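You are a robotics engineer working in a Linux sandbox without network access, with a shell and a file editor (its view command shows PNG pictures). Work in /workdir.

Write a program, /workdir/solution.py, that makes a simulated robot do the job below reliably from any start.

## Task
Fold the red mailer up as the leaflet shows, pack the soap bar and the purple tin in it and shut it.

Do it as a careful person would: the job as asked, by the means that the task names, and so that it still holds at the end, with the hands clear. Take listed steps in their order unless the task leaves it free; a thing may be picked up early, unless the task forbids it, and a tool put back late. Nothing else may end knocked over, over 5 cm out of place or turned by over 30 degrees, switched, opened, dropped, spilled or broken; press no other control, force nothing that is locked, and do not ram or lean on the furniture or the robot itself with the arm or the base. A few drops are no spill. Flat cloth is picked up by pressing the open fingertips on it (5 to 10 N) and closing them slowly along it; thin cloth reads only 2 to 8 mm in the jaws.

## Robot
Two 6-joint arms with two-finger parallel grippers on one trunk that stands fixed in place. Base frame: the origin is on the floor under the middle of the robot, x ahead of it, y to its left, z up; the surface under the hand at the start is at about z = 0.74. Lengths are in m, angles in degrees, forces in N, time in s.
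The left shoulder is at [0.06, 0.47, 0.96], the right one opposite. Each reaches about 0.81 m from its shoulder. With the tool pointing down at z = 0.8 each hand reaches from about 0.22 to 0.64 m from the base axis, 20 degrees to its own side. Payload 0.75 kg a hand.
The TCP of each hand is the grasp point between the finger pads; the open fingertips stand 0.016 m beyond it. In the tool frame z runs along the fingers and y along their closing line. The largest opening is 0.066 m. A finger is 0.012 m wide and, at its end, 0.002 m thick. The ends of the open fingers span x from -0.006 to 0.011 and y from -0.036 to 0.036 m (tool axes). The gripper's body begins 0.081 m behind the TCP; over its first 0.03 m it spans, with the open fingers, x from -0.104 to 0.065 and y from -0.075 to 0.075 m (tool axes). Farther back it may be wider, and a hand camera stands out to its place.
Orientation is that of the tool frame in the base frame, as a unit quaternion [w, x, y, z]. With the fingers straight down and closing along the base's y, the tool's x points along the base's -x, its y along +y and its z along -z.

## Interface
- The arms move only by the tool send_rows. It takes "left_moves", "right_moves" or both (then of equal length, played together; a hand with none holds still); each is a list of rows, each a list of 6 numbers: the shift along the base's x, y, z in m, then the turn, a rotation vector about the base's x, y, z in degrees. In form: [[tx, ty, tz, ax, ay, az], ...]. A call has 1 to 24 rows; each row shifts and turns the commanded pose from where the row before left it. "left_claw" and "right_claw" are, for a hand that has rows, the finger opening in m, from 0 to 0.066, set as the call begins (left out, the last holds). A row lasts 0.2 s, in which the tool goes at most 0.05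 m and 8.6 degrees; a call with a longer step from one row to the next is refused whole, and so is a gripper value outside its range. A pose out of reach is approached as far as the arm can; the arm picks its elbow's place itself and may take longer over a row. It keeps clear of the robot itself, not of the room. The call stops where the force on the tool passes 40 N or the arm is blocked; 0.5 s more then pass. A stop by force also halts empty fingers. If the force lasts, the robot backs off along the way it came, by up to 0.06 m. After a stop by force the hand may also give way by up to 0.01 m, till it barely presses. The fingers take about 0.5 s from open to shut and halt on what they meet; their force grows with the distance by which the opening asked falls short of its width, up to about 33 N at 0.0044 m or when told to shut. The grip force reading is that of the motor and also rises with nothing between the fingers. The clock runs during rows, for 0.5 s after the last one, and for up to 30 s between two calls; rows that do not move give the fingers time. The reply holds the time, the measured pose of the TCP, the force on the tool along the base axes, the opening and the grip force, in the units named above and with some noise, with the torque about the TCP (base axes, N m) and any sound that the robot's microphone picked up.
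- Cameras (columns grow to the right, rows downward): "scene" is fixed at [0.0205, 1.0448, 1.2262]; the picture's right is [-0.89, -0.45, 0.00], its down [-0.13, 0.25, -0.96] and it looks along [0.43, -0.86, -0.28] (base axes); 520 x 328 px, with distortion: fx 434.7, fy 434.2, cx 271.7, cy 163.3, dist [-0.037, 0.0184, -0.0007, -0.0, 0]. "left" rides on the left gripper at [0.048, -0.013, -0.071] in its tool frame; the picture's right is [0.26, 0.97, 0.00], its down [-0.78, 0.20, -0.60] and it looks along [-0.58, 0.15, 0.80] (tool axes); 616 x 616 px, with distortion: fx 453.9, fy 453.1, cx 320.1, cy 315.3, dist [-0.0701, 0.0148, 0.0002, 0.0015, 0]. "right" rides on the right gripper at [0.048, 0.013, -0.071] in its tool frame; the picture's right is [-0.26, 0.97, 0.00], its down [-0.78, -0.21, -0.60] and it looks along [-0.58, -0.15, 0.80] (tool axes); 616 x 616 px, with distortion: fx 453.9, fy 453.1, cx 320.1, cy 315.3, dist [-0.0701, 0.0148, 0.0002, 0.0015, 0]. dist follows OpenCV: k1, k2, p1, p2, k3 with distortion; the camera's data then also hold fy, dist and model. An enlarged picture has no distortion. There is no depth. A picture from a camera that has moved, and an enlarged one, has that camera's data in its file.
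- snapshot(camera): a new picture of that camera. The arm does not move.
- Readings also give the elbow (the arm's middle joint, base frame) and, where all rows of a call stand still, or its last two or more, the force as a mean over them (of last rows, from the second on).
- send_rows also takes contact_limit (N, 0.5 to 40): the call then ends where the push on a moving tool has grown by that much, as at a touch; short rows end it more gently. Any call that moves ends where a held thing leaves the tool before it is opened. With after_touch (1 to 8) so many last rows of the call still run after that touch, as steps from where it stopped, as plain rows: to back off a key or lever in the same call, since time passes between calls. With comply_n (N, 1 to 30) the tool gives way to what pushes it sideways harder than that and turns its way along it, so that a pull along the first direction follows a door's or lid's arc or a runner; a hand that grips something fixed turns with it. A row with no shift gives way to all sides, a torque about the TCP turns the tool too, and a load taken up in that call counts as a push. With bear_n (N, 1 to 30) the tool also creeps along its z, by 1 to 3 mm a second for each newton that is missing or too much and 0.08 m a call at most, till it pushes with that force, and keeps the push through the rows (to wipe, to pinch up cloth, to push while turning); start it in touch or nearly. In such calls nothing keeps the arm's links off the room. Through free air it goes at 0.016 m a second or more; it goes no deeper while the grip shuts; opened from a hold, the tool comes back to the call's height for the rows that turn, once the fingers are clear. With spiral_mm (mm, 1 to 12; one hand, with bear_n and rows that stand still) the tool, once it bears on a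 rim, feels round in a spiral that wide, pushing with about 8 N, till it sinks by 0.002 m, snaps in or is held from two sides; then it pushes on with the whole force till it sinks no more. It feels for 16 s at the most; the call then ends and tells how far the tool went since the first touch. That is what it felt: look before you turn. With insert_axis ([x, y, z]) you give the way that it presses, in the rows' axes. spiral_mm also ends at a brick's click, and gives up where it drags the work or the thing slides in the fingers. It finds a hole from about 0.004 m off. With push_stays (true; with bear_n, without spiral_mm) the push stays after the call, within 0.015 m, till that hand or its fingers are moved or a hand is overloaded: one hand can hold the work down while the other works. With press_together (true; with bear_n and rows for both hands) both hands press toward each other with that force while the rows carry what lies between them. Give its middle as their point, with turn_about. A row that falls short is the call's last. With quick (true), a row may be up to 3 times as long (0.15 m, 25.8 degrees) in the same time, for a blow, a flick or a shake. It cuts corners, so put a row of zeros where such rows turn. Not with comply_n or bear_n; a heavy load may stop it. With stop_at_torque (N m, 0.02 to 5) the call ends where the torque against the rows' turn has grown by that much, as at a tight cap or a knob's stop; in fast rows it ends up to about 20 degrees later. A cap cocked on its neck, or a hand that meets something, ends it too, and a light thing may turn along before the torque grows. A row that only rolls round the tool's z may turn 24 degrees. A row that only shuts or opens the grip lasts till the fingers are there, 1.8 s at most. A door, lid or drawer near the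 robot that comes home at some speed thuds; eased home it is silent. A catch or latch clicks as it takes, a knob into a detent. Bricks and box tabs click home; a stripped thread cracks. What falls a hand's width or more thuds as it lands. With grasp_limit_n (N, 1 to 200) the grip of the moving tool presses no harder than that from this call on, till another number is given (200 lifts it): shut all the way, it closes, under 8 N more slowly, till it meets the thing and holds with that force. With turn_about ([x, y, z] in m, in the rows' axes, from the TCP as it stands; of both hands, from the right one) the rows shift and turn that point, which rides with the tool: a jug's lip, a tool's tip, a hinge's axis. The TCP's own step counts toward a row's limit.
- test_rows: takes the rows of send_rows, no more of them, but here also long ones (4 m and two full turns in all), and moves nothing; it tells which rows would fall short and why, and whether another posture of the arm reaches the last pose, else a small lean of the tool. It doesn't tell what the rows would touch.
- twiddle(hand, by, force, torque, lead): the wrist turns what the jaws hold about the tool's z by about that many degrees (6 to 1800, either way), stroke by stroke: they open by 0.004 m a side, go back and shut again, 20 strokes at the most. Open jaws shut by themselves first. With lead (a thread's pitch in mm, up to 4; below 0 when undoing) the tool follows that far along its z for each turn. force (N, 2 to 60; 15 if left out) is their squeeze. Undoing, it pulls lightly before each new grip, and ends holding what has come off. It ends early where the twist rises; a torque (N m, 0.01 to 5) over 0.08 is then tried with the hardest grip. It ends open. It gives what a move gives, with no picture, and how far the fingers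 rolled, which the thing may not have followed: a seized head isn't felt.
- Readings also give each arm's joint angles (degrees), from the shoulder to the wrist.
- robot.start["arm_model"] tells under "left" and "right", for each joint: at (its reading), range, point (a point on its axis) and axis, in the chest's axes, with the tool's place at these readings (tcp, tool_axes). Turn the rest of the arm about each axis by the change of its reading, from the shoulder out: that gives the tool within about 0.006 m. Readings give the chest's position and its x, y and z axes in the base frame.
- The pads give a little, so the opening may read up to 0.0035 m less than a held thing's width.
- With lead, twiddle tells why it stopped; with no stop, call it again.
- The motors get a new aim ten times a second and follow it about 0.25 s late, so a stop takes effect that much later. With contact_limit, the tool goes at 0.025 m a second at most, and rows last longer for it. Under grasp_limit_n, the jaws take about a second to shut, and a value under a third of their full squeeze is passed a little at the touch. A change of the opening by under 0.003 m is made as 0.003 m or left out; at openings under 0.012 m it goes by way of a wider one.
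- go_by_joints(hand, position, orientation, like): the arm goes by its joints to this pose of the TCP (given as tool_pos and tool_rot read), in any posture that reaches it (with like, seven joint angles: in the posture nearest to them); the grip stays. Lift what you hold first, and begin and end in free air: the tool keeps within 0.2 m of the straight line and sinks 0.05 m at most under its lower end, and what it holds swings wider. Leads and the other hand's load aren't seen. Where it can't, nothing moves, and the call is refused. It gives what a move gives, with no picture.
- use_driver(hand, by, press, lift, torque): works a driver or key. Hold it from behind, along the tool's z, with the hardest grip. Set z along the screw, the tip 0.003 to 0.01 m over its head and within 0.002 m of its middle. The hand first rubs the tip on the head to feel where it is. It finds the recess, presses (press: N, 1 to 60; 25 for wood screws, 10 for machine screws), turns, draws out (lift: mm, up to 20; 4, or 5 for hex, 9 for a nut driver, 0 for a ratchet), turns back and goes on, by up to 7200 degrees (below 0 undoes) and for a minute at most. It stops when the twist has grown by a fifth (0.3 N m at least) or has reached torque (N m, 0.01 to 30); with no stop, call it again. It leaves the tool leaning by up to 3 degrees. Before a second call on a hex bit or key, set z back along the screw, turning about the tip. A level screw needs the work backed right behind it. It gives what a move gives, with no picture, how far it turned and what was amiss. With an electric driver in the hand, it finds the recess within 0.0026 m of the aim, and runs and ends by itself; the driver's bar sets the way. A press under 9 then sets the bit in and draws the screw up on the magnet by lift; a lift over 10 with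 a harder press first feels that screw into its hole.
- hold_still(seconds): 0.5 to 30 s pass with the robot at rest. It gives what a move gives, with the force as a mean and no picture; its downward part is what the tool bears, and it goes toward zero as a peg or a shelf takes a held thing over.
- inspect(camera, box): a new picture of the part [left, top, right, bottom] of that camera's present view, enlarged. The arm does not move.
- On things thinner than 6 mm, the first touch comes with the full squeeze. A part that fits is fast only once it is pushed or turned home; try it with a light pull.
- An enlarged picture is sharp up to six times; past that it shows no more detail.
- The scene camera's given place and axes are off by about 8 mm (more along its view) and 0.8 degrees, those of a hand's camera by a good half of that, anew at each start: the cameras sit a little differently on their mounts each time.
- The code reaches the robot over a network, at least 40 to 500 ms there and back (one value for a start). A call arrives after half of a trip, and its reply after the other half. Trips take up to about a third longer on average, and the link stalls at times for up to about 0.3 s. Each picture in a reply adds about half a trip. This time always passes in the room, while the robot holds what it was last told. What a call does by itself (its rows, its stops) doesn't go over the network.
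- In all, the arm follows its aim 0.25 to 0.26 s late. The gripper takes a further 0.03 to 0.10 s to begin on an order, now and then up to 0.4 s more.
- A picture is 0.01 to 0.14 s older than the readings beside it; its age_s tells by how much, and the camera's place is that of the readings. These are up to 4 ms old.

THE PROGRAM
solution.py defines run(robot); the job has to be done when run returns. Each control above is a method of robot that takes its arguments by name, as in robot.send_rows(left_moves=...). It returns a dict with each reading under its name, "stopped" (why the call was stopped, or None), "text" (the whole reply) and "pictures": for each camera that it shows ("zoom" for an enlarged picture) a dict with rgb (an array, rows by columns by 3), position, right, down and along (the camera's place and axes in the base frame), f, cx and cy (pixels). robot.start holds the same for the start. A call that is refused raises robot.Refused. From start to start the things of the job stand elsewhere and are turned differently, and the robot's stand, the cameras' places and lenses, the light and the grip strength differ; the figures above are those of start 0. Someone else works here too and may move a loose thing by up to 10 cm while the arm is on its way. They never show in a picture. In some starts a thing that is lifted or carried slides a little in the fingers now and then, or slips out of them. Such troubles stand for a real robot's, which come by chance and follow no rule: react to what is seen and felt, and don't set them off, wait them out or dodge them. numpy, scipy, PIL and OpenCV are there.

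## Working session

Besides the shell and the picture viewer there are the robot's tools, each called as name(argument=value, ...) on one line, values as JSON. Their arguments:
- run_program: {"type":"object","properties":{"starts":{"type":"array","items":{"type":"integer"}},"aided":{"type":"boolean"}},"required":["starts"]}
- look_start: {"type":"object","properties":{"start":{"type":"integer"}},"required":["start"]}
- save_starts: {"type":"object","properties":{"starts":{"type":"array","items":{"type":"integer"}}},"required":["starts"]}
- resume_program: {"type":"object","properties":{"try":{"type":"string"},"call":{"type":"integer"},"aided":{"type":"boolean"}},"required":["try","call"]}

Start 0 reads:
time: 0.0
left_tool_pos: [0.3641, 0.6691, 1.0194]
left_tool_rot: [-0.015, -0.001, 1.0, -0.011]
left_contact_force: [-0.1, 0.0, 0.5]
left_wrist_torque: [0.0, 0.01, 0.01]
left_width: 0.0659
left_finger_force: 0.0
left_joint angles: [-33.2, 2.6, 0.0, 94.7, 0.0, 84.8, -33.2]
left_elbow: [0.1209, 0.5099, 1.2571]
right_tool_pos: [0.4338, -0.3036, 0.9805]
right_tool_rot: [-0.005, -0.001, 1.0, -0.002]
right_contact_force: [-0.6, 0.5, 1.0]
right_wrist_torque: [0.03, -0.02, 0.01]
right_width: 0.0659
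right_finger_force: 0.1
right_joint angles: [23.9, 11.4, 0.0, 90.5, 0.1, 78.7, 23.8]
right_elbow: [0.1678, -0.4221, 1.2419]
chest position: [-0.0001, 0.0, 0.9599]
chest axes: [[1.0, 0.0, 0.0], [0.0, 1.0, 0.0], [0.0, 0.0, 1.0]]
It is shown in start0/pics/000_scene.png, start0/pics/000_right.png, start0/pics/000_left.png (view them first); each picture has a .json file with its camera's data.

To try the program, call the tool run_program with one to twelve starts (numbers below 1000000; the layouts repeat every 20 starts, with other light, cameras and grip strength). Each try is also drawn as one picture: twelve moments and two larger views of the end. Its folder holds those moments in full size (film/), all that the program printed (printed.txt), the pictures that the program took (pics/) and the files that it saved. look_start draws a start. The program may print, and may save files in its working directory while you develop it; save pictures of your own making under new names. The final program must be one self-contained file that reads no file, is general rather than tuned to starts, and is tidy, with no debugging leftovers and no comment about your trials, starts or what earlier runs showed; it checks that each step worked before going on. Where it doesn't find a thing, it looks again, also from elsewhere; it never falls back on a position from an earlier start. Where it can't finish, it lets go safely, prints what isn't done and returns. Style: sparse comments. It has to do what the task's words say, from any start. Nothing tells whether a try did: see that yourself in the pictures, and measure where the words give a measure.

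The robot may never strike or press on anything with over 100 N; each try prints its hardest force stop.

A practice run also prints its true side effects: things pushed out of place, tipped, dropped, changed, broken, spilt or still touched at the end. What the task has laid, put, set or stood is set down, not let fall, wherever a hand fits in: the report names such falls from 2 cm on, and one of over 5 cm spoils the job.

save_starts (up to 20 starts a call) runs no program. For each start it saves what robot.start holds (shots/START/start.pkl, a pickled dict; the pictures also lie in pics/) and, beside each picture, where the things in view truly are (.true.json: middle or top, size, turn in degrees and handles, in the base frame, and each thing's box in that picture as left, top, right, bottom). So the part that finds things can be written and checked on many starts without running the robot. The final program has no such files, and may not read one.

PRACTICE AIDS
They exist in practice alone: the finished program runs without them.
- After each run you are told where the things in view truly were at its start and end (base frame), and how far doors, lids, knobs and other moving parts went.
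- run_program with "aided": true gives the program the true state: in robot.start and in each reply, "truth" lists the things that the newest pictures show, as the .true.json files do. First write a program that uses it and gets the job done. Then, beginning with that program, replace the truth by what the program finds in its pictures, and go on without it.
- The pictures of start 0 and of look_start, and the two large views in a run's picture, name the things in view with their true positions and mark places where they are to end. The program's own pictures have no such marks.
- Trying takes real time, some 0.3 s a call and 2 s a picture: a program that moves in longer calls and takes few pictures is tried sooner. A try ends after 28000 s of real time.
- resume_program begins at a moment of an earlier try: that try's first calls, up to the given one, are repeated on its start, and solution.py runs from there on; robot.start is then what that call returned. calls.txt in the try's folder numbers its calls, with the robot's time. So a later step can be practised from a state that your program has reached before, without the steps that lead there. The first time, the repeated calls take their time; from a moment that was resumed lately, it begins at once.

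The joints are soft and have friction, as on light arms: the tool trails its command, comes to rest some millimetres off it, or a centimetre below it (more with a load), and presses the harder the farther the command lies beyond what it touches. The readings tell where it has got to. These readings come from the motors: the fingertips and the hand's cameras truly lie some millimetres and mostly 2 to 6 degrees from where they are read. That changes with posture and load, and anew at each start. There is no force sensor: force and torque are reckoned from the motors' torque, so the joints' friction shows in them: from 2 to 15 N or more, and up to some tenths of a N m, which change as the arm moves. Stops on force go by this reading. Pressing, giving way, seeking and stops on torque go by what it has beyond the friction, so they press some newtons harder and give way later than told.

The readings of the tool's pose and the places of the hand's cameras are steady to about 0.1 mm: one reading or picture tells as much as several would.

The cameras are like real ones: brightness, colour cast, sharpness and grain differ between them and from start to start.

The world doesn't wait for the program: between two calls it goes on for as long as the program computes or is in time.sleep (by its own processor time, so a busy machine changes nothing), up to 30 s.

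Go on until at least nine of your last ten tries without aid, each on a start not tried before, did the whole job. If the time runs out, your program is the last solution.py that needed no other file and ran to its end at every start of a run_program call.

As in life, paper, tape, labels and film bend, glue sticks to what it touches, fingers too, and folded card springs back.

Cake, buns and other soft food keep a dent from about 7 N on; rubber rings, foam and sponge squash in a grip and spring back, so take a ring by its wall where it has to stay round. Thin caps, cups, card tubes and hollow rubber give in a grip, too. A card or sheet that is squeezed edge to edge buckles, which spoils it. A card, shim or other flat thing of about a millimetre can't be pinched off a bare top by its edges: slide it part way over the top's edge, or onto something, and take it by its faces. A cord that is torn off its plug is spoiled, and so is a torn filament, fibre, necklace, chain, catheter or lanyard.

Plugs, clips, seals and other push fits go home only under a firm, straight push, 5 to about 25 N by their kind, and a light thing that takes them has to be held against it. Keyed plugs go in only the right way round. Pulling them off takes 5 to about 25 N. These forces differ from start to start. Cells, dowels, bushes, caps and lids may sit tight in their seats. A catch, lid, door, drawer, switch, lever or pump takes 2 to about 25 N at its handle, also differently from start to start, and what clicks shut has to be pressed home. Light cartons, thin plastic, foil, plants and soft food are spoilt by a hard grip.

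```bash
cd /workdir; ls -laR . | head -50; cat start0/pics/*.json; nproc; free -g; python3 -c "import cv2, scipy, numpy; print(cv2.__version__, scipy.__version__, numpy.__version__)"
```

```text
.:
total 16
drwxr-xr-x  4 agent agent 4096 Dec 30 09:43 .
drwxr-xr-x 22 root  root  4096 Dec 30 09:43 ..
drwxr-xr-x  2 agent agent 4096 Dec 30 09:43 pics
drwxr-xr-x  3 agent agent 4096 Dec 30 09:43 start0

./pics:
total 8
drwxr-xr-x 2 agent agent 4096 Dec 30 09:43 .
drwxr-xr-x 4 agent agent 4096 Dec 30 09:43 ..

./start0:
total 12
drwxr-xr-x 3 agent agent 4096 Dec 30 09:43 .
drwxr-xr-x 4 agent agent 4096 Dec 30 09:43 ..
drwxr-xr-x 2 agent agent 4096 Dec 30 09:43 pics

./start0/pics:
total 1160
drwxr-xr-x 2 agent agent   4096 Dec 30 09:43 .
drwxr-xr-x 3 agent agent   4096 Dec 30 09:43 ..
-rw-r--r-- 1 agent agent    277 Jan  1  1970 000_left.json
-rw-r--r-- 1 agent agent 369259 Jan  1  1970 000_left.png
-rw-r--r-- 1 agent agent    278 Jan  1  1970 000_right.json
-rw-r--r-- 1 agent agent 509714 Jan  1  1970 000_right.png
-rw-r--r-- 1 agent agent    274 Jan  1  1970 000_scene.json
-rw-r--r-- 1 agent agent 281126 Jan  1  1970 000_scene.png
{"position": [0.3188, 0.6576, 1.0913], "right": [-0.2571, 0.9664, -0.0128], "down": [0.7939, 0.2187, 0.5674], "along": [0.5511, 0.1357, -0.8233], "f": 453.9, "cx": 320.1, "cy": 315.3, "fy": 453.1, "dist": [-0.0701, 0.0148, 0.0002, 0.0015, 0], "model": "radial", "age_s": 0.049}{"position": [0.3871, -0.2904, 1.0517], "right": [0.2547, 0.967, -0.0061], "down": [0.7825, -0.2024, 0.5888], "along": [0.5682, -0.1547, -0.8083], "f": 453.9, "cx": 320.1, "cy": 315.3, "fy": 453.1, "dist": [-0.0701, 0.0148, 0.0002, 0.0015, 0], "model": "radial", "age_s": 0.026}{"position": [0.0205, 1.0448, 1.2262], "right": [-0.8914, -0.4532, 0.0], "down": [-0.1276, 0.251, -0.9595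], "along": [0.4349, -0.8553, -0.2816], "f": 434.7, "cx": 271.7, "cy": 163.3, "fy": 434.2, "dist": [-0.037, 0.0184, -0.0007, -0.0, 0], "model": "radial", "age_s": 0.041}2
               total        used        free      shared  buff/cache   available
Mem:               3           0           3           0           0           3
Swap:              0           0           0
4.12.0 1.16.1 2.3.5
```

View /workdir/start0/pics/000_scene.png

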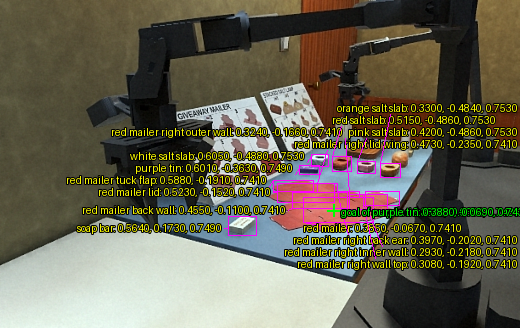

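View /workdir/start0/pics/000_right.png

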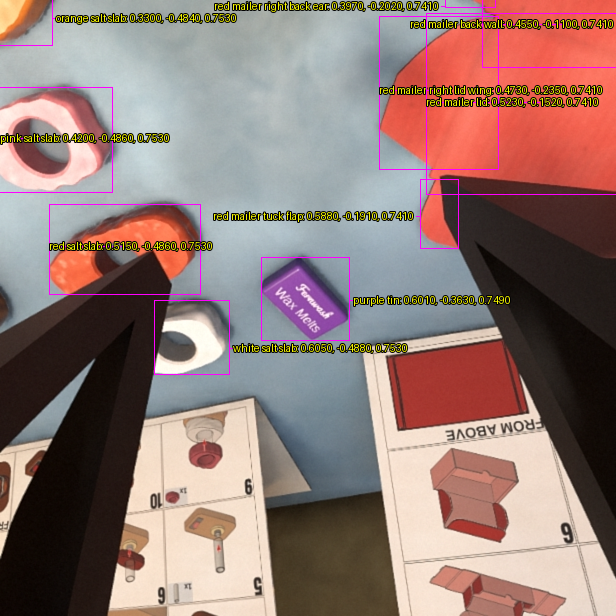

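View /workdir/start0/pics/000_left.png

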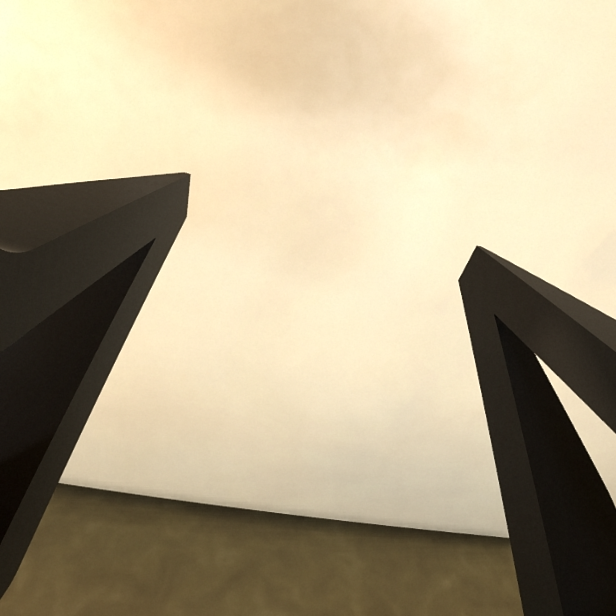

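save_starts(starts=[0,1,2,3,4,5,6,7,8,9,10,11,12,13,14,15,16,17,18,19])

```text
shots/0: start.pkl, pics/000_scene.true.json, pics/000_right.true.json, pics/000_left.true.json
shots/1: start.pkl, pics/000_scene.true.json, pics/000_right.true.json, pics/000_left.true.json
shots/2: start.pkl, pics/000_scene.true.json, pics/000_right.true.json, pics/000_left.true.json
shots/3: start.pkl, pics/000_scene.true.json, pics/000_right.true.json, pics/000_left.true.json
shots/4: start.pkl, pics/000_scene.true.json, pics/000_right.true.json, pics/000_left.true.json
shots/5: start.pkl, pics/000_scene.true.json, pics/000_right.true.json, pics/000_left.true.json
shots/6: start.pkl, pics/000_scene.true.json, pics/000_right.true.json, pics/000_left.true.json
shots/7: start.pkl, pics/000_scene.true.json, pics/000_right.true.json, pics/000_left.true.json
shots/8: start.pkl, pics/000_scene.true.json, pics/000_right.true.json, pics/000_left.true.json
shots/9: start.pkl, pics/000_scene.true.json, pics/000_right.true.json, pics/000_left.true.json
shots/10: start.pkl, pics/000_scene.true.json, pics/000_right.true.json, pics/000_left.true.json
shots/11: start.pkl, pics/000_scene.true.json, pics/000_right.true.json, pics/000_left.true.json
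shots/12: start.pkl, pics/000_scene.true.json, pics/000_right.true.json, pics/000_left.true.json
shots/13: start.pkl, pics/000_scene.true.json, pics/000_right.true.json, pics/000_left.true.json
shots/14: start.pkl, pics/000_scene.true.json, pics/000_right.true.json, pics/000_left.true.json
shots/15: start.pkl, pics/000_scene.true.json, pics/000_right.true.json, pics/000_left.true.json
shots/16: start.pkl, pics/000_scene.true.json, pics/000_right.true.json, pics/000_left.true.json
shots/17: start.pkl, pics/000_scene.true.json, pics/000_right.true.json, pics/000_left.true.json
shots/18: start.pkl, pics/000_scene.true.json, pics/000_right.true.json, pics/000_left.true.json
shots/19: start.pkl, pics/000_scene.true.json, pics/000_right.true.json, pics/000_left.true.json
```

look_start(start=1)

```text
time: 0.0
left_tool_pos: [0.3213, 0.7242, 1.0605]
left_tool_rot: [-0.014, 0.0, 1.0, -0.012]
left_contact_force: [0.2, 0.0, 0.1]
left_wrist_torque: [-0.03, 0.01, -0.01]
left_width: 0.0661
left_finger_force: 0.0
left_joint angles: [-44.2, 2.4, 0.0, 87.0, -0.1, 92.8, -44.2]
left_elbow: [0.112, 0.5202, 1.2571]
right_tool_pos: [0.3365, -0.1101, 1.0186]
right_tool_rot: [-0.003, 0.0, 1.0, -0.004]
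right_contact_force: [0.7, 0.1, -0.3]
right_wrist_torque: [0.01, -0.02, 0.01]
right_width: 0.0661
right_finger_force: 0.0
right_joint angles: [52.5, 19.5, 0.0, 71.4, 0.0, 89.8, 52.4]
right_elbow: [0.1548, -0.346, 1.223]
chest position: [0.0, -0.0003, 0.9601]
chest axes: [[1.0, 0.0, 0.0], [0.0, 1.0, 0.0], [0.0, 0.0, 1.0]]
pictures: runs/002_start1/pics/000_scene.png, runs/002_start1/pics/000_right.png, runs/002_start1/pics/000_left.png
```

```bash
cd /workdir; ls -R shots/0; cat shots/0/pics/000_scene.true.json; echo; cat shots/0/pics/000_right.true.json; python3 -c "
import pickle
d=pickle.load(open('shots/0/start.pkl','rb'))
for k,v in d.items():
    if k=='pictures':
        for c,p in v.items(): print(c,{a:(b if a!='rgb' else b.shape) for a,b in p.items()})
    else: print(k,v)
"
```

```text
shots/0:
pics
start.pkl

shots/0/pics:
000_left.json
000_left.png
000_left.true.json
000_right.json
000_right.png
000_right.true.json
000_scene.json
000_scene.png
000_scene.true.json
{"time_s": 0.0, "things": [{"name": "red mailer", "centre": [0.385, -0.067, 0.741], "size": [0.176, 0.108, 0.003], "yaw": -121.0, "tilt": 0, "foot_top_z": [0.74, 0.743], "box": [303, 197, 373, 222]}, {"name": "soap bar", "centre": [0.564, 0.173, 0.749], "size": [0.07, 0.042, 0.018], "yaw": 92.0, "tilt": 0, "foot_top_z": [0.74, 0.758], "box": [228, 216, 256, 235]}, {"name": "red mailer inside", "top": [0.388, -0.069, 0.743], "size": [0.132, 0.081], "yaw": -121.0}, {"name": "purple tin", "centre": [0.601, -0.363, 0.749], "size": [0.07, 0.042, 0.018], "yaw": 20.0, "tilt": 0, "foot_top_z": [0.74, 0.758], "box": [299, 165, 319, 174]}, {"name": "red mailer right lid wing", "centre": [0.473, -0.235, 0.741], "handles": [[0.473, -0.256, 0.741]], "moves": "turns", "axis": [-0.85, 0.52, 0.0], "pivot": [0.481,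 -0.216, 0.741], "now": 0.0, "shut_open": [90.0, 0.0], "box": [317, 183, 337, 192]}, {"name": "red mailer right back ear", "centre": [0.397, -0.202, 0.741], "handles": [[0.384, -0.215, 0.741]], "moves": "turns", "axis": [-0.85, 0.52, 0.0], "pivot": [0.411, -0.183, 0.741], "now": 0.0, "shut_open": [90.0, 0.0], "box": [338, 191, 359, 197]}, {"name": "red mailer right inner wall", "centre": [0.293, -0.218, 0.741], "handles": [[0.282, -0.235, 0.741]], "moves": "turns", "axis": [-0.85, 0.52, 0.0], "pivot": [0.307, -0.195, 0.741], "now": 0.0, "shut_open": [90.0, 0.0], "box": [365, 191, 399, 205]}, {"name": "red mailer right wall top", "centre": [0.308, -0.192, 0.741], "moves": "turns", "axis": [-0.85, 0.52, 0.0], "pivot": [0.31, -0.189, 0.741], "now": 0.0, "shut_open": [90.0, 0.0], "box": [363, 194, 387, 205]}, {"name": "pink salt slab", "centre": [0.42, -0.486, 0.753], "size": [0.075, 0.058, 0.026], "yaw": -94.0, "tilt": 0, "foot_top_z": [0.74, 0.766], "box": [357, 161, 375, 173]}, {"name": "red mailer lid", "centre": [0.523, -0.152, 0.741], "moves": "turns", "axis": [-0.52, -0.85, 0.0], "pivot": [0.478, -0.124, 0.741], "now": -0.0, "shut_open": [90.0, 0.0], "box": [277, 183, 334, 202]}, {"name": "red mailer right outer wall", "centre": [0.324, -0.166, 0.741], "moves": "turns", "axis": [-0.85, 0.52, 0.0], "pivot": [0.339, -0.143, 0.741], "now": -0.0, "shut_open": [90.0, 0.0], "box": [349, 194, 387, 209]}, {"name": "red salt slab", "centre": [0.515, -0.486, 0.753], "size": [0.122, 0.058, 0.026], "yaw": -86.0, "tilt": 0, "foot_top_z": [0.74, 0.766], "box": [332, 156, 351, 171]}, {"name": "red mailer tuck flap", "centre": [0.588, -0.191, 0.741], "handles": [[0.601, -0.2, 0.741]], "moves": "turns", "axis": [-0.52, -0.85, 0.0], "pivot": [0.567, -0.179, 0.741], "now": -0.0, "shut_open":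 [90.0, 0.0], "box": [273, 180, 313, 191]}, {"name": "red mailer back wall", "centre": [0.455, -0.11, 0.741], "moves": "turns", "axis": [-0.52, -0.85, 0.0], "pivot": [0.431, -0.095, 0.741], "now": -0.0, "shut_open": [90.0, 0.0], "box": [292, 192, 347, 208]}, {"name": "orange salt slab", "centre": [0.33, -0.484, 0.753], "size": [0.106, 0.058, 0.026], "yaw": -94.0, "tilt": 0, "foot_top_z": [0.74, 0.766], "box": [380, 163, 400, 177]}, {"name": "white salt slab", "centre": [0.605, -0.488, 0.753], "size": [0.091, 0.058, 0.026], "yaw": -86.0, "tilt": 0, "foot_top_z": [0.74, 0.766], "box": [311, 154, 328, 166]}]}
{"time_s": 0.0, "things": [{"name": "red mailer", "centre": [0.385, -0.067, 0.741], "size": [0.176, 0.108, 0.003], "yaw": -121.0, "tilt": 0, "foot_top_z": [0.74, 0.743]}, {"name": "soap bar", "centre": [0.564, 0.173, 0.749], "size": [0.07, 0.042, 0.018], "yaw": 92.0, "tilt": 0, "foot_top_z": [0.74, 0.758]}, {"name": "red mailer inside", "top": [0.388, -0.069, 0.743], "size": [0.132, 0.081], "yaw": -121.0}, {"name": "purple tin", "centre": [0.601, -0.363, 0.749], "size": [0.07, 0.042, 0.018], "yaw": 20.0, "tilt": 0, "foot_top_z": [0.74, 0.758], "box": [261, 257, 349, 340]}, {"name": "red mailer right lid wing", "centre": [0.473, -0.235, 0.741], "handles": [[0.473, -0.256, 0.741]], "moves": "turns", "axis": [-0.85, 0.52, 0.0], "pivot": [0.481, -0.216, 0.741], "now": 0.0, "shut_open": [90.0, 0.0], "box": [379, 16, 498, 169]}, {"name": "red mailer right back ear", "centre": [0.397, -0.202, 0.741], "handles": [[0.384, -0.215, 0.741]], "moves": "turns", "axis": [-0.85, 0.52, 0.0], "pivot": [0.411, -0.183, 0.741], "now": 0.0, "shut_open": [90.0, 0.0], "box": [445, -15, 495, 7]}, {"name": "red mailer right inner wall", "centre": [0.293, -0.218, 0.741], "handles": [[0.282, -0.235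, 0.741]], "moves": "turns", "axis": [-0.85, 0.52, 0.0], "pivot": [0.307, -0.195, 0.741], "now": 0.0, "shut_open": [90.0, 0.0]}, {"name": "red mailer right wall top", "centre": [0.308, -0.192, 0.741], "moves": "turns", "axis": [-0.85, 0.52, 0.0], "pivot": [0.31, -0.189, 0.741], "now": 0.0, "shut_open": [90.0, 0.0]}, {"name": "pink salt slab", "centre": [0.42, -0.486, 0.753], "size": [0.075, 0.058, 0.026], "yaw": -94.0, "tilt": 0, "foot_top_z": [0.74, 0.766], "box": [-9, 87, 112, 192]}, {"name": "red mailer lid", "centre": [0.523, -0.152, 0.741], "moves": "turns", "axis": [-0.52, -0.85, 0.0], "pivot": [0.478, -0.124, 0.741], "now": -0.0, "shut_open": [90.0, 0.0], "box": [426, 13, 652, 194]}, {"name": "red mailer right outer wall", "centre": [0.324, -0.166, 0.741], "moves": "turns", "axis": [-0.85, 0.52, 0.0], "pivot": [0.339, -0.143, 0.741], "now": -0.0, "shut_open": [90.0, 0.0]}, {"name": "red salt slab", "centre": [0.515, -0.486, 0.753], "size": [0.122, 0.058, 0.026], "yaw": -86.0, "tilt": 0, "foot_top_z": [0.74, 0.766], "box": [49, 204, 200, 294]}, {"name": "red mailer tuck flap", "centre": [0.588, -0.191, 0.741], "handles": [[0.601, -0.2, 0.741]], "moves": "turns", "axis": [-0.52, -0.85, 0.0], "pivot": [0.567, -0.179, 0.741], "now": -0.0, "shut_open": [90.0, 0.0], "box": [420, 179, 458, 248]}, {"name": "red mailer back wall", "centre": [0.455, -0.11, 0.741], "moves": "turns", "axis": [-0.52, -0.85, 0.0], "pivot": [0.431, -0.095, 0.741], "now": -0.0, "shut_open": [90.0, 0.0], "box": [482, -14, 648, 67]}, {"name": "orange salt slab", "centre": [0.33, -0.484, 0.753], "size": [0.106, 0.058, 0.026], "yaw": -94.0, "tilt": 0, "foot_top_z": [0.74, 0.766], "box": [-4, -9, 52, 45]}, {"name": "white salt slab", "centre": [0.605, -0.488, 0.753], "size": [0.091, 0.058, 0.026], "yaw":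 -86.0, "tilt": 0, "foot_top_z": [0.74, 0.766], "box": [154, 300, 229, 374]}]}stopped None
text time: 0.0
left_tool_pos: [0.3641, 0.6691, 1.0194]
left_tool_rot: [-0.015, -0.001, 1.0, -0.011]
left_contact_force: [-0.1, 0.0, 0.5]
left_wrist_torque: [0.0, 0.01, 0.01]
left_width: 0.0659
left_finger_force: 0.0
left_joint angles: [-33.2, 2.6, 0.0, 94.7, 0.0, 84.8, -33.2]
left_elbow: [0.1209, 0.5099, 1.2571]
right_tool_pos: [0.4338, -0.3036, 0.9805]
right_tool_rot: [-0.005, -0.001, 1.0, -0.002]
right_contact_force: [-0.6, 0.5, 1.0]
right_wrist_torque: [0.03, -0.02, 0.01]
right_width: 0.0659
right_finger_force: 0.1
right_joint angles: [23.9, 11.4, 0.0, 90.5, 0.1, 78.7, 23.8]
right_elbow: [0.1678, -0.4221, 1.2419]
chest position: [-0.0001, 0.0, 0.9599]
chest axes: [[1.0, 0.0, 0.0], [0.0, 1.0, 0.0], [0.0, 0.0, 1.0]]
time 0.0
left_tool_pos [0.3641, 0.6691, 1.0194]
left_tool_rot [-0.015, -0.001, 1.0, -0.011]
left_contact_force [-0.1, 0.0, 0.5]
left_wrist_torque [0.0, 0.01, 0.01]
left_width 0.0659
left_finger_force 0.0
left_joint angles [-33.2, 2.6, 0.0, 94.7, 0.0, 84.8, -33.2]
left_elbow [0.1209, 0.5099, 1.2571]
right_tool_pos [0.4338, -0.3036, 0.9805]
right_tool_rot [-0.005, -0.001, 1.0, -0.002]
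right_contact_force [-0.6, 0.5, 1.0]
right_wrist_torque [0.03, -0.02, 0.01]
right_width 0.0659
right_finger_force 0.1
right_joint angles [23.9, 11.4, 0.0, 90.5, 0.1, 78.7, 23.8]
right_elbow [0.1678, -0.4221, 1.2419]
chest position [-0.0001, 0.0, 0.9599]
chest axes [[1.0, 0.0, 0.0], [0.0, 1.0, 0.0], [0.0, 0.0, 1.0]]
scene {'position': array([0.0205, 1.0448, 1.2262]), 'right': array([-0.8914, -0.4532,  0.    ]), 'down': array([-0.1276,  0.251 , -0.9595]), 'along': array([ 0.4349, -0.8553, -0.2816]), 'f': 434.7, 'cx': 271.7, 'cy': 163.3, 'fy': 434.2, 'dist': array([-0.037 ,  0.0184, -0.0007, -0.    ,  0.    ]), 'model': 'radial', 'age_s': 0.041, 'rgb': (328, 520, 3)}
right {'position': array([ 0.3871, -0.2904,  1.0517]), 'right': array([ 0.2547,  0.967 , -0.0061]), 'down': array([ 0.7825, -0.2024,  0.5888]), 'along': array([ 0.5682, -0.1547, -0.8083]), 'f': 453.9, 'cx': 320.1, 'cy': 315.3, 'fy': 453.1, 'dist': array([-0.0701,  0.0148,  0.0002,  0.0015,  0.    ]), 'model': 'radial', 'age_s': 0.026, 'rgb': (616, 616, 3)}
left {'position': array([0.3188, 0.6576, 1.0913]), 'right': array([-0.2571,  0.9664, -0.0128]), 'down': array([0.7939, 0.2187, 0.5674]), 'along': array([ 0.5511,  0.1357, -0.8233]), 'f': 453.9, 'cx': 320.1, 'cy': 315.3, 'fy': 453.1, 'dist': array([-0.0701,  0.0148,  0.0002,  0.0015,  0.    ]), 'model': 'radial', 'age_s': 0.049, 'rgb': (616, 616, 3)}
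arm_model {'left': {'at': [-33.24, 2.61, 0.0, 94.7, 0.02, 84.84, -33.2], 'range': [[-175.0, 175.0], [-104.0, 70.0], [0.0, 0.0], [2.0, 178.0], [-175.0, 175.0], [-105.0, 126.0], [-175.0, 175.0]], 'point': [[0.06, 0.47, -0.0481], [0.06, 0.47, 0.0], [0.06, 0.47, 0.0], [0.1212, 0.5101, 0.297], [0.2871, 0.6188, 0.2715], [0.3701, 0.6732, 0.2588], [0.3668, 0.671, 0.1541]], 'axis': [[0.0, 0.0, -1.0], [-0.5481, 0.8364, 0.0], [0.0, 0.0, 0.0], [-0.5481, 0.8364, 0.0], [-0.8296, -0.5437, 0.1273], [-0.5482, 0.8364, -0.0003], [0.0313, 0.0209, 0.9993]], 'slides': [False, False, False, False, False, False, False], 'tcp': [0.3639, 0.669, 0.0592], 'tool_axes': [[-0.9995, -0.0012, 0.0305], [-0.0019, 0.9998, -0.0209], [-0.0305, -0.0209, -0.9993]]}, 'right': {'at': [23.95, 11.43, 0.0, 90.49, 0.09, 78.73, 23.77], 'range': [[-175.0, 175.0], [-104.0, 70.0], [0.0, 0.0], [2.0, 178.0], [-175.0, 175.0], [-105.0, 126.0], [-175.0, 175.0]], 'point': [[0.06, -0.47, -0.048], [0.06, -0.47, 0.0], [0.06, -0.47, 0.0], [0.1677, -0.4222, 0.2823], [0.3465, -0.3428, 0.2409], [0.4359, -0.3031, 0.2203], [0.4348, -0.3034, 0.1155]], 'axis': [[0.0, 0.0, 1.0], [-0.4059, 0.9139, 0.0], [0.0, 0.0, 0.0], [-0.4059, 0.9139, 0.0], [0.8942, 0.3971, -0.2066], [-0.4056, 0.9141, 0.0016], [-0.011, -0.0032, -0.9999]], 'slides': [False, False, False, False, False, False, False], 'tcp': [0.4338, -0.3037, 0.0205], 'tool_axes': [[-0.9999, -0.002, 0.0103], [-0.002, 1.0, -0.0031], [-0.0102, -0.0032, -0.9999]]}}
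```

View /workdir/runs/002_start1/pics/000_right.png

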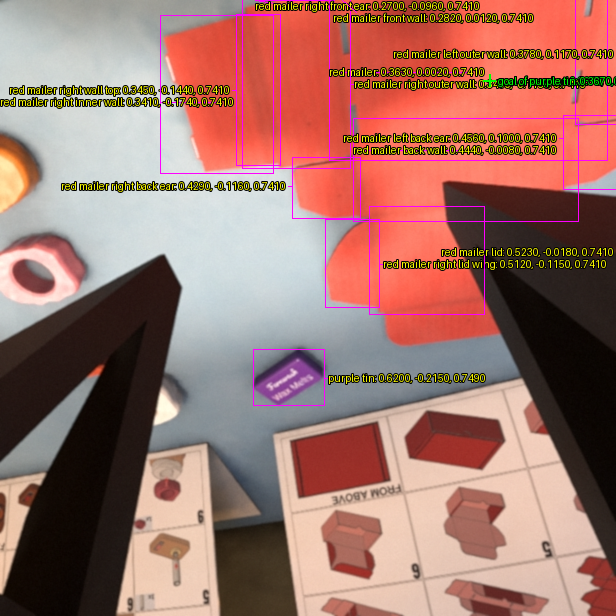

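```bash
cd /workdir; python3 - <<'E'
import json,pickle,glob
for s in range(20):
    T={}
    for c in ['scene','right','left']:
        for t in json.load(open(f'shots/{s}/pics/000_{c}.true.json'))['things']:
            T[t['name']]=t
    d=pickle.load(open(f'shots/{s}/start.pkl','rb'))
    print(s,'L',d['left_tool_pos'],'R',d['right_tool_pos'], 'scene',d['pictures']['scene']['position'])
    for n,t in T.items():
        if 'mailer ' in n and 'inside' not in n: continue
        print('    ',n,t.get('centre',t.get('top')),t.get('size'),t.get('yaw'))
E
```

```text
0 L [0.3641, 0.6691, 1.0194] R [0.4338, -0.3036, 0.9805] scene [0.0205 1.0448 1.2262]
     red mailer [0.385, -0.067, 0.741] [0.176, 0.108, 0.003] -121.0
     soap bar [0.564, 0.173, 0.749] [0.07, 0.042, 0.018] 92.0
     red mailer inside [0.388, -0.069, 0.743] [0.132, 0.081] -121.0
     purple tin [0.601, -0.363, 0.749] [0.07, 0.042, 0.018] 20.0
     pink salt slab [0.42, -0.486, 0.753] [0.075, 0.058, 0.026] -94.0
     red salt slab [0.515, -0.486, 0.753] [0.122, 0.058, 0.026] -86.0
     orange salt slab [0.33, -0.484, 0.753] [0.106, 0.058, 0.026] -94.0
     white salt slab [0.605, -0.488, 0.753] [0.091, 0.058, 0.026] -86.0
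1 L [0.3213, 0.7242, 1.0605] R [0.3365, -0.1101, 1.0186] scene [ 0.1094 -0.7115  1.1015]
     red mailer [0.363, 0.002, 0.741] [0.176, 0.108, 0.003] -97.0
     soap bar [0.655, 0.265, 0.749] [0.07, 0.042, 0.018] -63.0
     red mailer inside [0.367, 0.001, 0.743] [0.132, 0.081] -97.0
     purple tin [0.62, -0.215, 0.749] [0.07, 0.042, 0.018] 115.0
2 L [0.3424, 0.0906, 0.9935] R [0.3551, -0.221, 0.9808] scene [ 0.2296 -0.9151  1.0755]
     red mailer [0.362, -0.052, 0.741] [0.176, 0.108, 0.003] -157.0
     soap bar [0.376, 0.127, 0.749] [0.07, 0.042, 0.018] -100.0
     red mailer inside [0.364, -0.056, 0.743] [0.132, 0.081] -157.0
     purple tin [0.483, -0.405, 0.749] [0.07, 0.042, 0.018] -154.0
3 L [0.311, 0.7307, 0.9736] R [0.3863, -0.1594, 0.9793] scene [-0.1395 -0.4741  1.1979]
     red mailer [0.376, 0.051, 0.741] [0.176, 0.108, 0.003] -110.0
     soap bar [0.585, 0.167, 0.749] [0.07, 0.042, 0.018] 161.0
     red mailer inside [0.379, 0.049, 0.743] [0.132, 0.081] -110.0
     purple tin [0.526, -0.19, 0.749] [0.07, 0.042, 0.018] -16.0
     pink salt slab [0.42, -0.436, 0.753] [0.075, 0.058, 0.026] -94.0
4 L [0.3429, 0.6994, 1.0616] R [0.3094, -0.7349, 1.0314] scene [0.0667 1.0659 1.2215]
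     red mailer [0.371, -0.06, 0.741] [0.176, 0.108, 0.003] -70.0
     soap bar [0.618, 0.249, 0.749] [0.07, 0.042, 0.018] 118.0
     red mailer inside [0.375, -0.058, 0.743] [0.132, 0.081] -70.0
     purple tin [0.638, -0.231, 0.749] [0.07, 0.042, 0.018] 177.0
     frosted glass tube [0.32, -0.64, 0.799] [0.034, 0.034, 0.118] -90.0
     bulb block [0.32, -0.71, 0.751] [0.04, 0.04, 0.022] -90.0
     red switch [0.485, -0.735, 0.773] None None
     brass heat plate [0.32, -0.86, 0.744] [0.056, 0.056, 0.009] -90.0
     salt peak [0.32, -0.554, 0.768] [0.066, 0.058, 0.056] -90.0
     wooden lamp foot [0.485, -0.665, 0.767] [0.194, 0.124, 0.055] -90.0
     orange salt slab [0.33, -0.434, 0.753] [0.106, 0.058, 0.026] -94.0
     pink salt slab [0.42, -0.436, 0.753] [0.075, 0.058, 0.026] -94.0
5 L [0.3356, 0.1135, 1.0118] R [0.3411, -0.2425, 1.0402] scene [0.0614 0.9925 1.3391]
     red mailer [0.374, -0.059, 0.741] [0.176, 0.108, 0.003] -104.0
     soap bar [0.533, 0.21, 0.749] [0.07, 0.042, 0.018] 63.0
     red mailer inside [0.378, -0.06, 0.743] [0.132, 0.081] -104.0
     purple tin [0.541, -0.295, 0.749] [0.07, 0.042, 0.018] -152.0
     orange salt slab [0.33, -0.434, 0.753] [0.106, 0.058, 0.026] -94.0
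6 L [0.3809, 0.276, 0.9727] R [0.3402, -0.0961, 0.9776] scene [0.0685 0.7083 1.0809]
     red mailer [0.398, 0.102, 0.741] [0.176, 0.108, 0.003] -117.0
     soap bar [0.57, 0.239, 0.749] [0.07, 0.042, 0.018] 109.0
     red mailer inside [0.402, 0.1, 0.743] [0.132, 0.081] -117.0
     purple tin [0.5, -0.25, 0.749] [0.07, 0.042, 0.018] -28.0
7 L [0.2876, 0.7547, 1.0614] R [0.3389, -0.1017, 0.9727] scene [0.0763 1.1569 1.1116]
     red mailer [0.359, 0.054, 0.741] [0.176, 0.108, 0.003] -85.0
     soap bar [0.621, 0.291, 0.749] [0.07, 0.042, 0.018] -164.0
     red mailer inside [0.363, 0.055, 0.743] [0.132, 0.081] -85.0
     purple tin [0.501, -0.124, 0.749] [0.07, 0.042, 0.018] -51.0
     orange salt slab [0.33, -0.334, 0.753] [0.106, 0.058, 0.026] -94.0
     pink salt slab [0.42, -0.336, 0.753] [0.075, 0.058, 0.026] -94.0
8 L [0.3351, 0.1153, 0.9814] R [0.3331, -0.7115, 1.0644] scene [-0.1947 -0.8831  1.3013]
     red mailer [0.391, 0.03, 0.741] [0.176, 0.108, 0.003] -13.0
     soap bar [0.584, 0.214, 0.749] [0.07, 0.042, 0.018] -113.0
     red mailer inside [0.391, 0.034, 0.743] [0.132, 0.081] -13.0
     purple tin [0.572, -0.252, 0.749] [0.07, 0.042, 0.018] 140.0
     frosted glass tube [0.32, -0.64, 0.799] [0.034, 0.034, 0.118] -90.0
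     bulb block [0.32, -0.71, 0.751] [0.04, 0.04, 0.022] -90.0
9 L [0.2852, 0.0537, 1.0666] R [0.3398, -0.3412, 1.0685] scene [ 0.0853 -0.8921  1.0837]
     red mailer [0.305, -0.104, 0.741] [0.176, 0.108, 0.003] -104.0
     soap bar [0.49, 0.1, 0.749] [0.07, 0.042, 0.018] 6.0
     red mailer inside [0.309, -0.105, 0.743] [0.132, 0.081] -104.0
     purple tin [0.442, -0.364, 0.749] [0.07, 0.042, 0.018] -94.0
     pink salt slab [0.37, -0.536, 0.753] [0.075, 0.058, 0.026] -94.0
10 L [0.3441, 0.0836, 1.0221] R [0.3972, -0.2523, 1.0047] scene [0.3169 0.6674 1.0671]
     red mailer [0.355, -0.071, 0.741] [0.176, 0.108, 0.003] -75.0
     soap bar [0.55, 0.148, 0.749] [0.07, 0.042, 0.018] -8.0
     red mailer inside [0.359, -0.07, 0.743] [0.132, 0.081] -75.0
     purple tin [0.472, -0.377, 0.749] [0.07, 0.042, 0.018] -165.0
11 L [0.3528, 0.2249, 1.0297] R [0.3413, -0.0932, 1.001] scene [ 0.196  -0.7155  1.1644]
     red mailer [0.355, 0.114, 0.741] [0.176, 0.108, 0.003] -90.0
     soap bar [0.622, 0.231, 0.749] [0.07, 0.042, 0.018] -159.0
     red mailer inside [0.359, 0.114, 0.743] [0.132, 0.081] -90.0
     purple tin [0.519, -0.192, 0.749] [0.07, 0.042, 0.018] -75.0
12 L [0.3633, 0.6705, 1.0393] R [0.3538, -0.224, 1.074] scene [0.127  1.1079 1.1373]
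     red mailer [0.383, -0.085, 0.741] [0.176, 0.108, 0.003] -114.0
     soap bar [0.57, 0.171, 0.749] [0.07, 0.042, 0.018] -177.0
     red mailer inside [0.387, -0.087, 0.743] [0.132, 0.081] -114.0
     purple tin [0.563, -0.296, 0.749] [0.07, 0.042, 0.018] -103.0
     orange salt slab [0.33, -0.484, 0.753] [0.106, 0.058, 0.026] -94.0
13 L [0.3624, 0.2089, 1.0134] R [0.2779, -0.0816, 1.0477] scene [0.2161 0.6885 1.2178]
     red mailer [0.388, 0.049, 0.741] [0.176, 0.108, 0.003] -101.0
     soap bar [0.596, 0.199, 0.749] [0.07, 0.042, 0.018] -73.0
     red mailer inside [0.392, 0.048, 0.743] [0.132, 0.081] -101.0
     purple tin [0.463, -0.298, 0.749] [0.07, 0.042, 0.018] 17.0
14 L [0.3539, 0.2232, 0.987] R [0.3354, -0.1129, 1.0345] scene [ 0.1202 -0.6972  1.1761]
     red mailer [0.342, 0.035, 0.741] [0.176, 0.108, 0.003] -70.0
     soap bar [0.499, 0.251, 0.749] [0.07, 0.042, 0.018] -148.0
     red mailer inside [0.346, 0.036, 0.743] [0.132, 0.081] -70.0
     purple tin [0.513, -0.149, 0.749] [0.07, 0.042, 0.018] 166.0
15 L [0.3492, 0.2304, 1.0574] R [0.4303, -0.7513, 0.9294] scene [0.2945 0.6839 1.1947]
     red mailer [0.398, 0.083, 0.741] [0.176, 0.108, 0.003] -166.0
     soap bar [0.543, 0.237, 0.749] [0.07, 0.042, 0.018] -7.0
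     red mailer inside [0.399, 0.079, 0.743] [0.132, 0.081] -166.0
     purple tin [0.567, -0.255, 0.749] [0.07, 0.042, 0.018] 10.0
     red switch [0.485, -0.735, 0.773] None None
     wooden lamp foot [0.485, -0.665, 0.767] [0.194, 0.124, 0.055] -90.0
     frosted glass tube [0.32, -0.64, 0.799] [0.034, 0.034, 0.118] -90.0
     brass heat plate [0.32, -0.86, 0.744] [0.056, 0.056, 0.009] -90.0
     salt peak [0.32, -0.554, 0.768] [0.066, 0.058, 0.056] -90.0
     pink salt slab [0.42, -0.436, 0.753] [0.075, 0.058, 0.026] -94.0
     red salt slab [0.515, -0.436, 0.753] [0.122, 0.058, 0.026] -86.0
16 L [0.3999, 0.1207, 0.9689] R [0.3204, -0.1499, 1.0402] scene [0.1363 0.7719 1.0998]
     red mailer [0.342, -0.013, 0.741] [0.176, 0.108, 0.003] -75.0
     soap bar [0.466, 0.207, 0.749] [0.07, 0.042, 0.018] -66.0
     red mailer inside [0.346, -0.012, 0.743] [0.132, 0.081] -75.0
     purple tin [0.609, -0.213, 0.749] [0.07, 0.042, 0.018] 24.0
17 L [0.3536, 0.0108, 0.9712] R [0.3593, -0.2779, 1.0519] scene [0.2131 0.7315 1.0345]
     red mailer [0.328, -0.151, 0.741] [0.176, 0.108, 0.003] -86.0
     soap bar [0.391, 0.175, 0.749] [0.07, 0.042, 0.018] 20.0
     red mailer inside [0.332, -0.151, 0.743] [0.132, 0.081] -86.0
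     purple tin [0.538, -0.287, 0.749] [0.07, 0.042, 0.018] -130.0
18 L [0.3875, 0.2551, 1.0432] R [0.344, -0.0824, 1.0101] scene [ 0.1523 -1.0531  1.0954]
     red mailer [0.416, 0.046, 0.741] [0.176, 0.108, 0.003] 145.0
     soap bar [0.582, 0.265, 0.749] [0.07, 0.042, 0.018] -155.0
     red mailer inside [0.413, 0.043, 0.743] [0.132, 0.081] 145.0
     purple tin [0.538, -0.18, 0.749] [0.07, 0.042, 0.018] -173.0
19 L [0.2826, 0.0661, 1.048] R [0.4109, -0.2641, 0.9931] scene [0.2135 0.6635 1.1891]
     red mailer [0.356, -0.033, 0.741] [0.176, 0.108, 0.003] -105.0
     soap bar [0.532, 0.153, 0.749] [0.07, 0.042, 0.018] 45.0
     red mailer inside [0.36, -0.034, 0.743] [0.132, 0.081] -105.0
     purple tin [0.443, -0.336, 0.749] [0.07, 0.042, 0.018] 56.0
     pink salt slab [0.42, -0.486, 0.753] [0.075, 0.058, 0.026] -94.0
```

```bash
cd /workdir; python3 - <<'E'
import pickle,numpy as np,cv2
for c,sz in [('scene',(520,328)),('right',(400,400)),('left',(400,400))]:
    ims=[]
    for s in range(20):
        d=pickle.load(open(f'shots/{s}/start.pkl','rb'))
        im=cv2.resize(d['pictures'][c]['rgb'],sz,interpolation=cv2.INTER_AREA).copy()
        cv2.putText(im,str(s),(5,25),0,0.8,(0,255,0),2)
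        ims.append(im)
    n=4 if c=='scene' else 5
    M=np.vstack([np.hstack(ims[i:i+n]) for i in range(0,20,n)])
    cv2.imwrite(f'pics/all_{c}.png',M[...,::-1])
E
```

```text
(no output)
```

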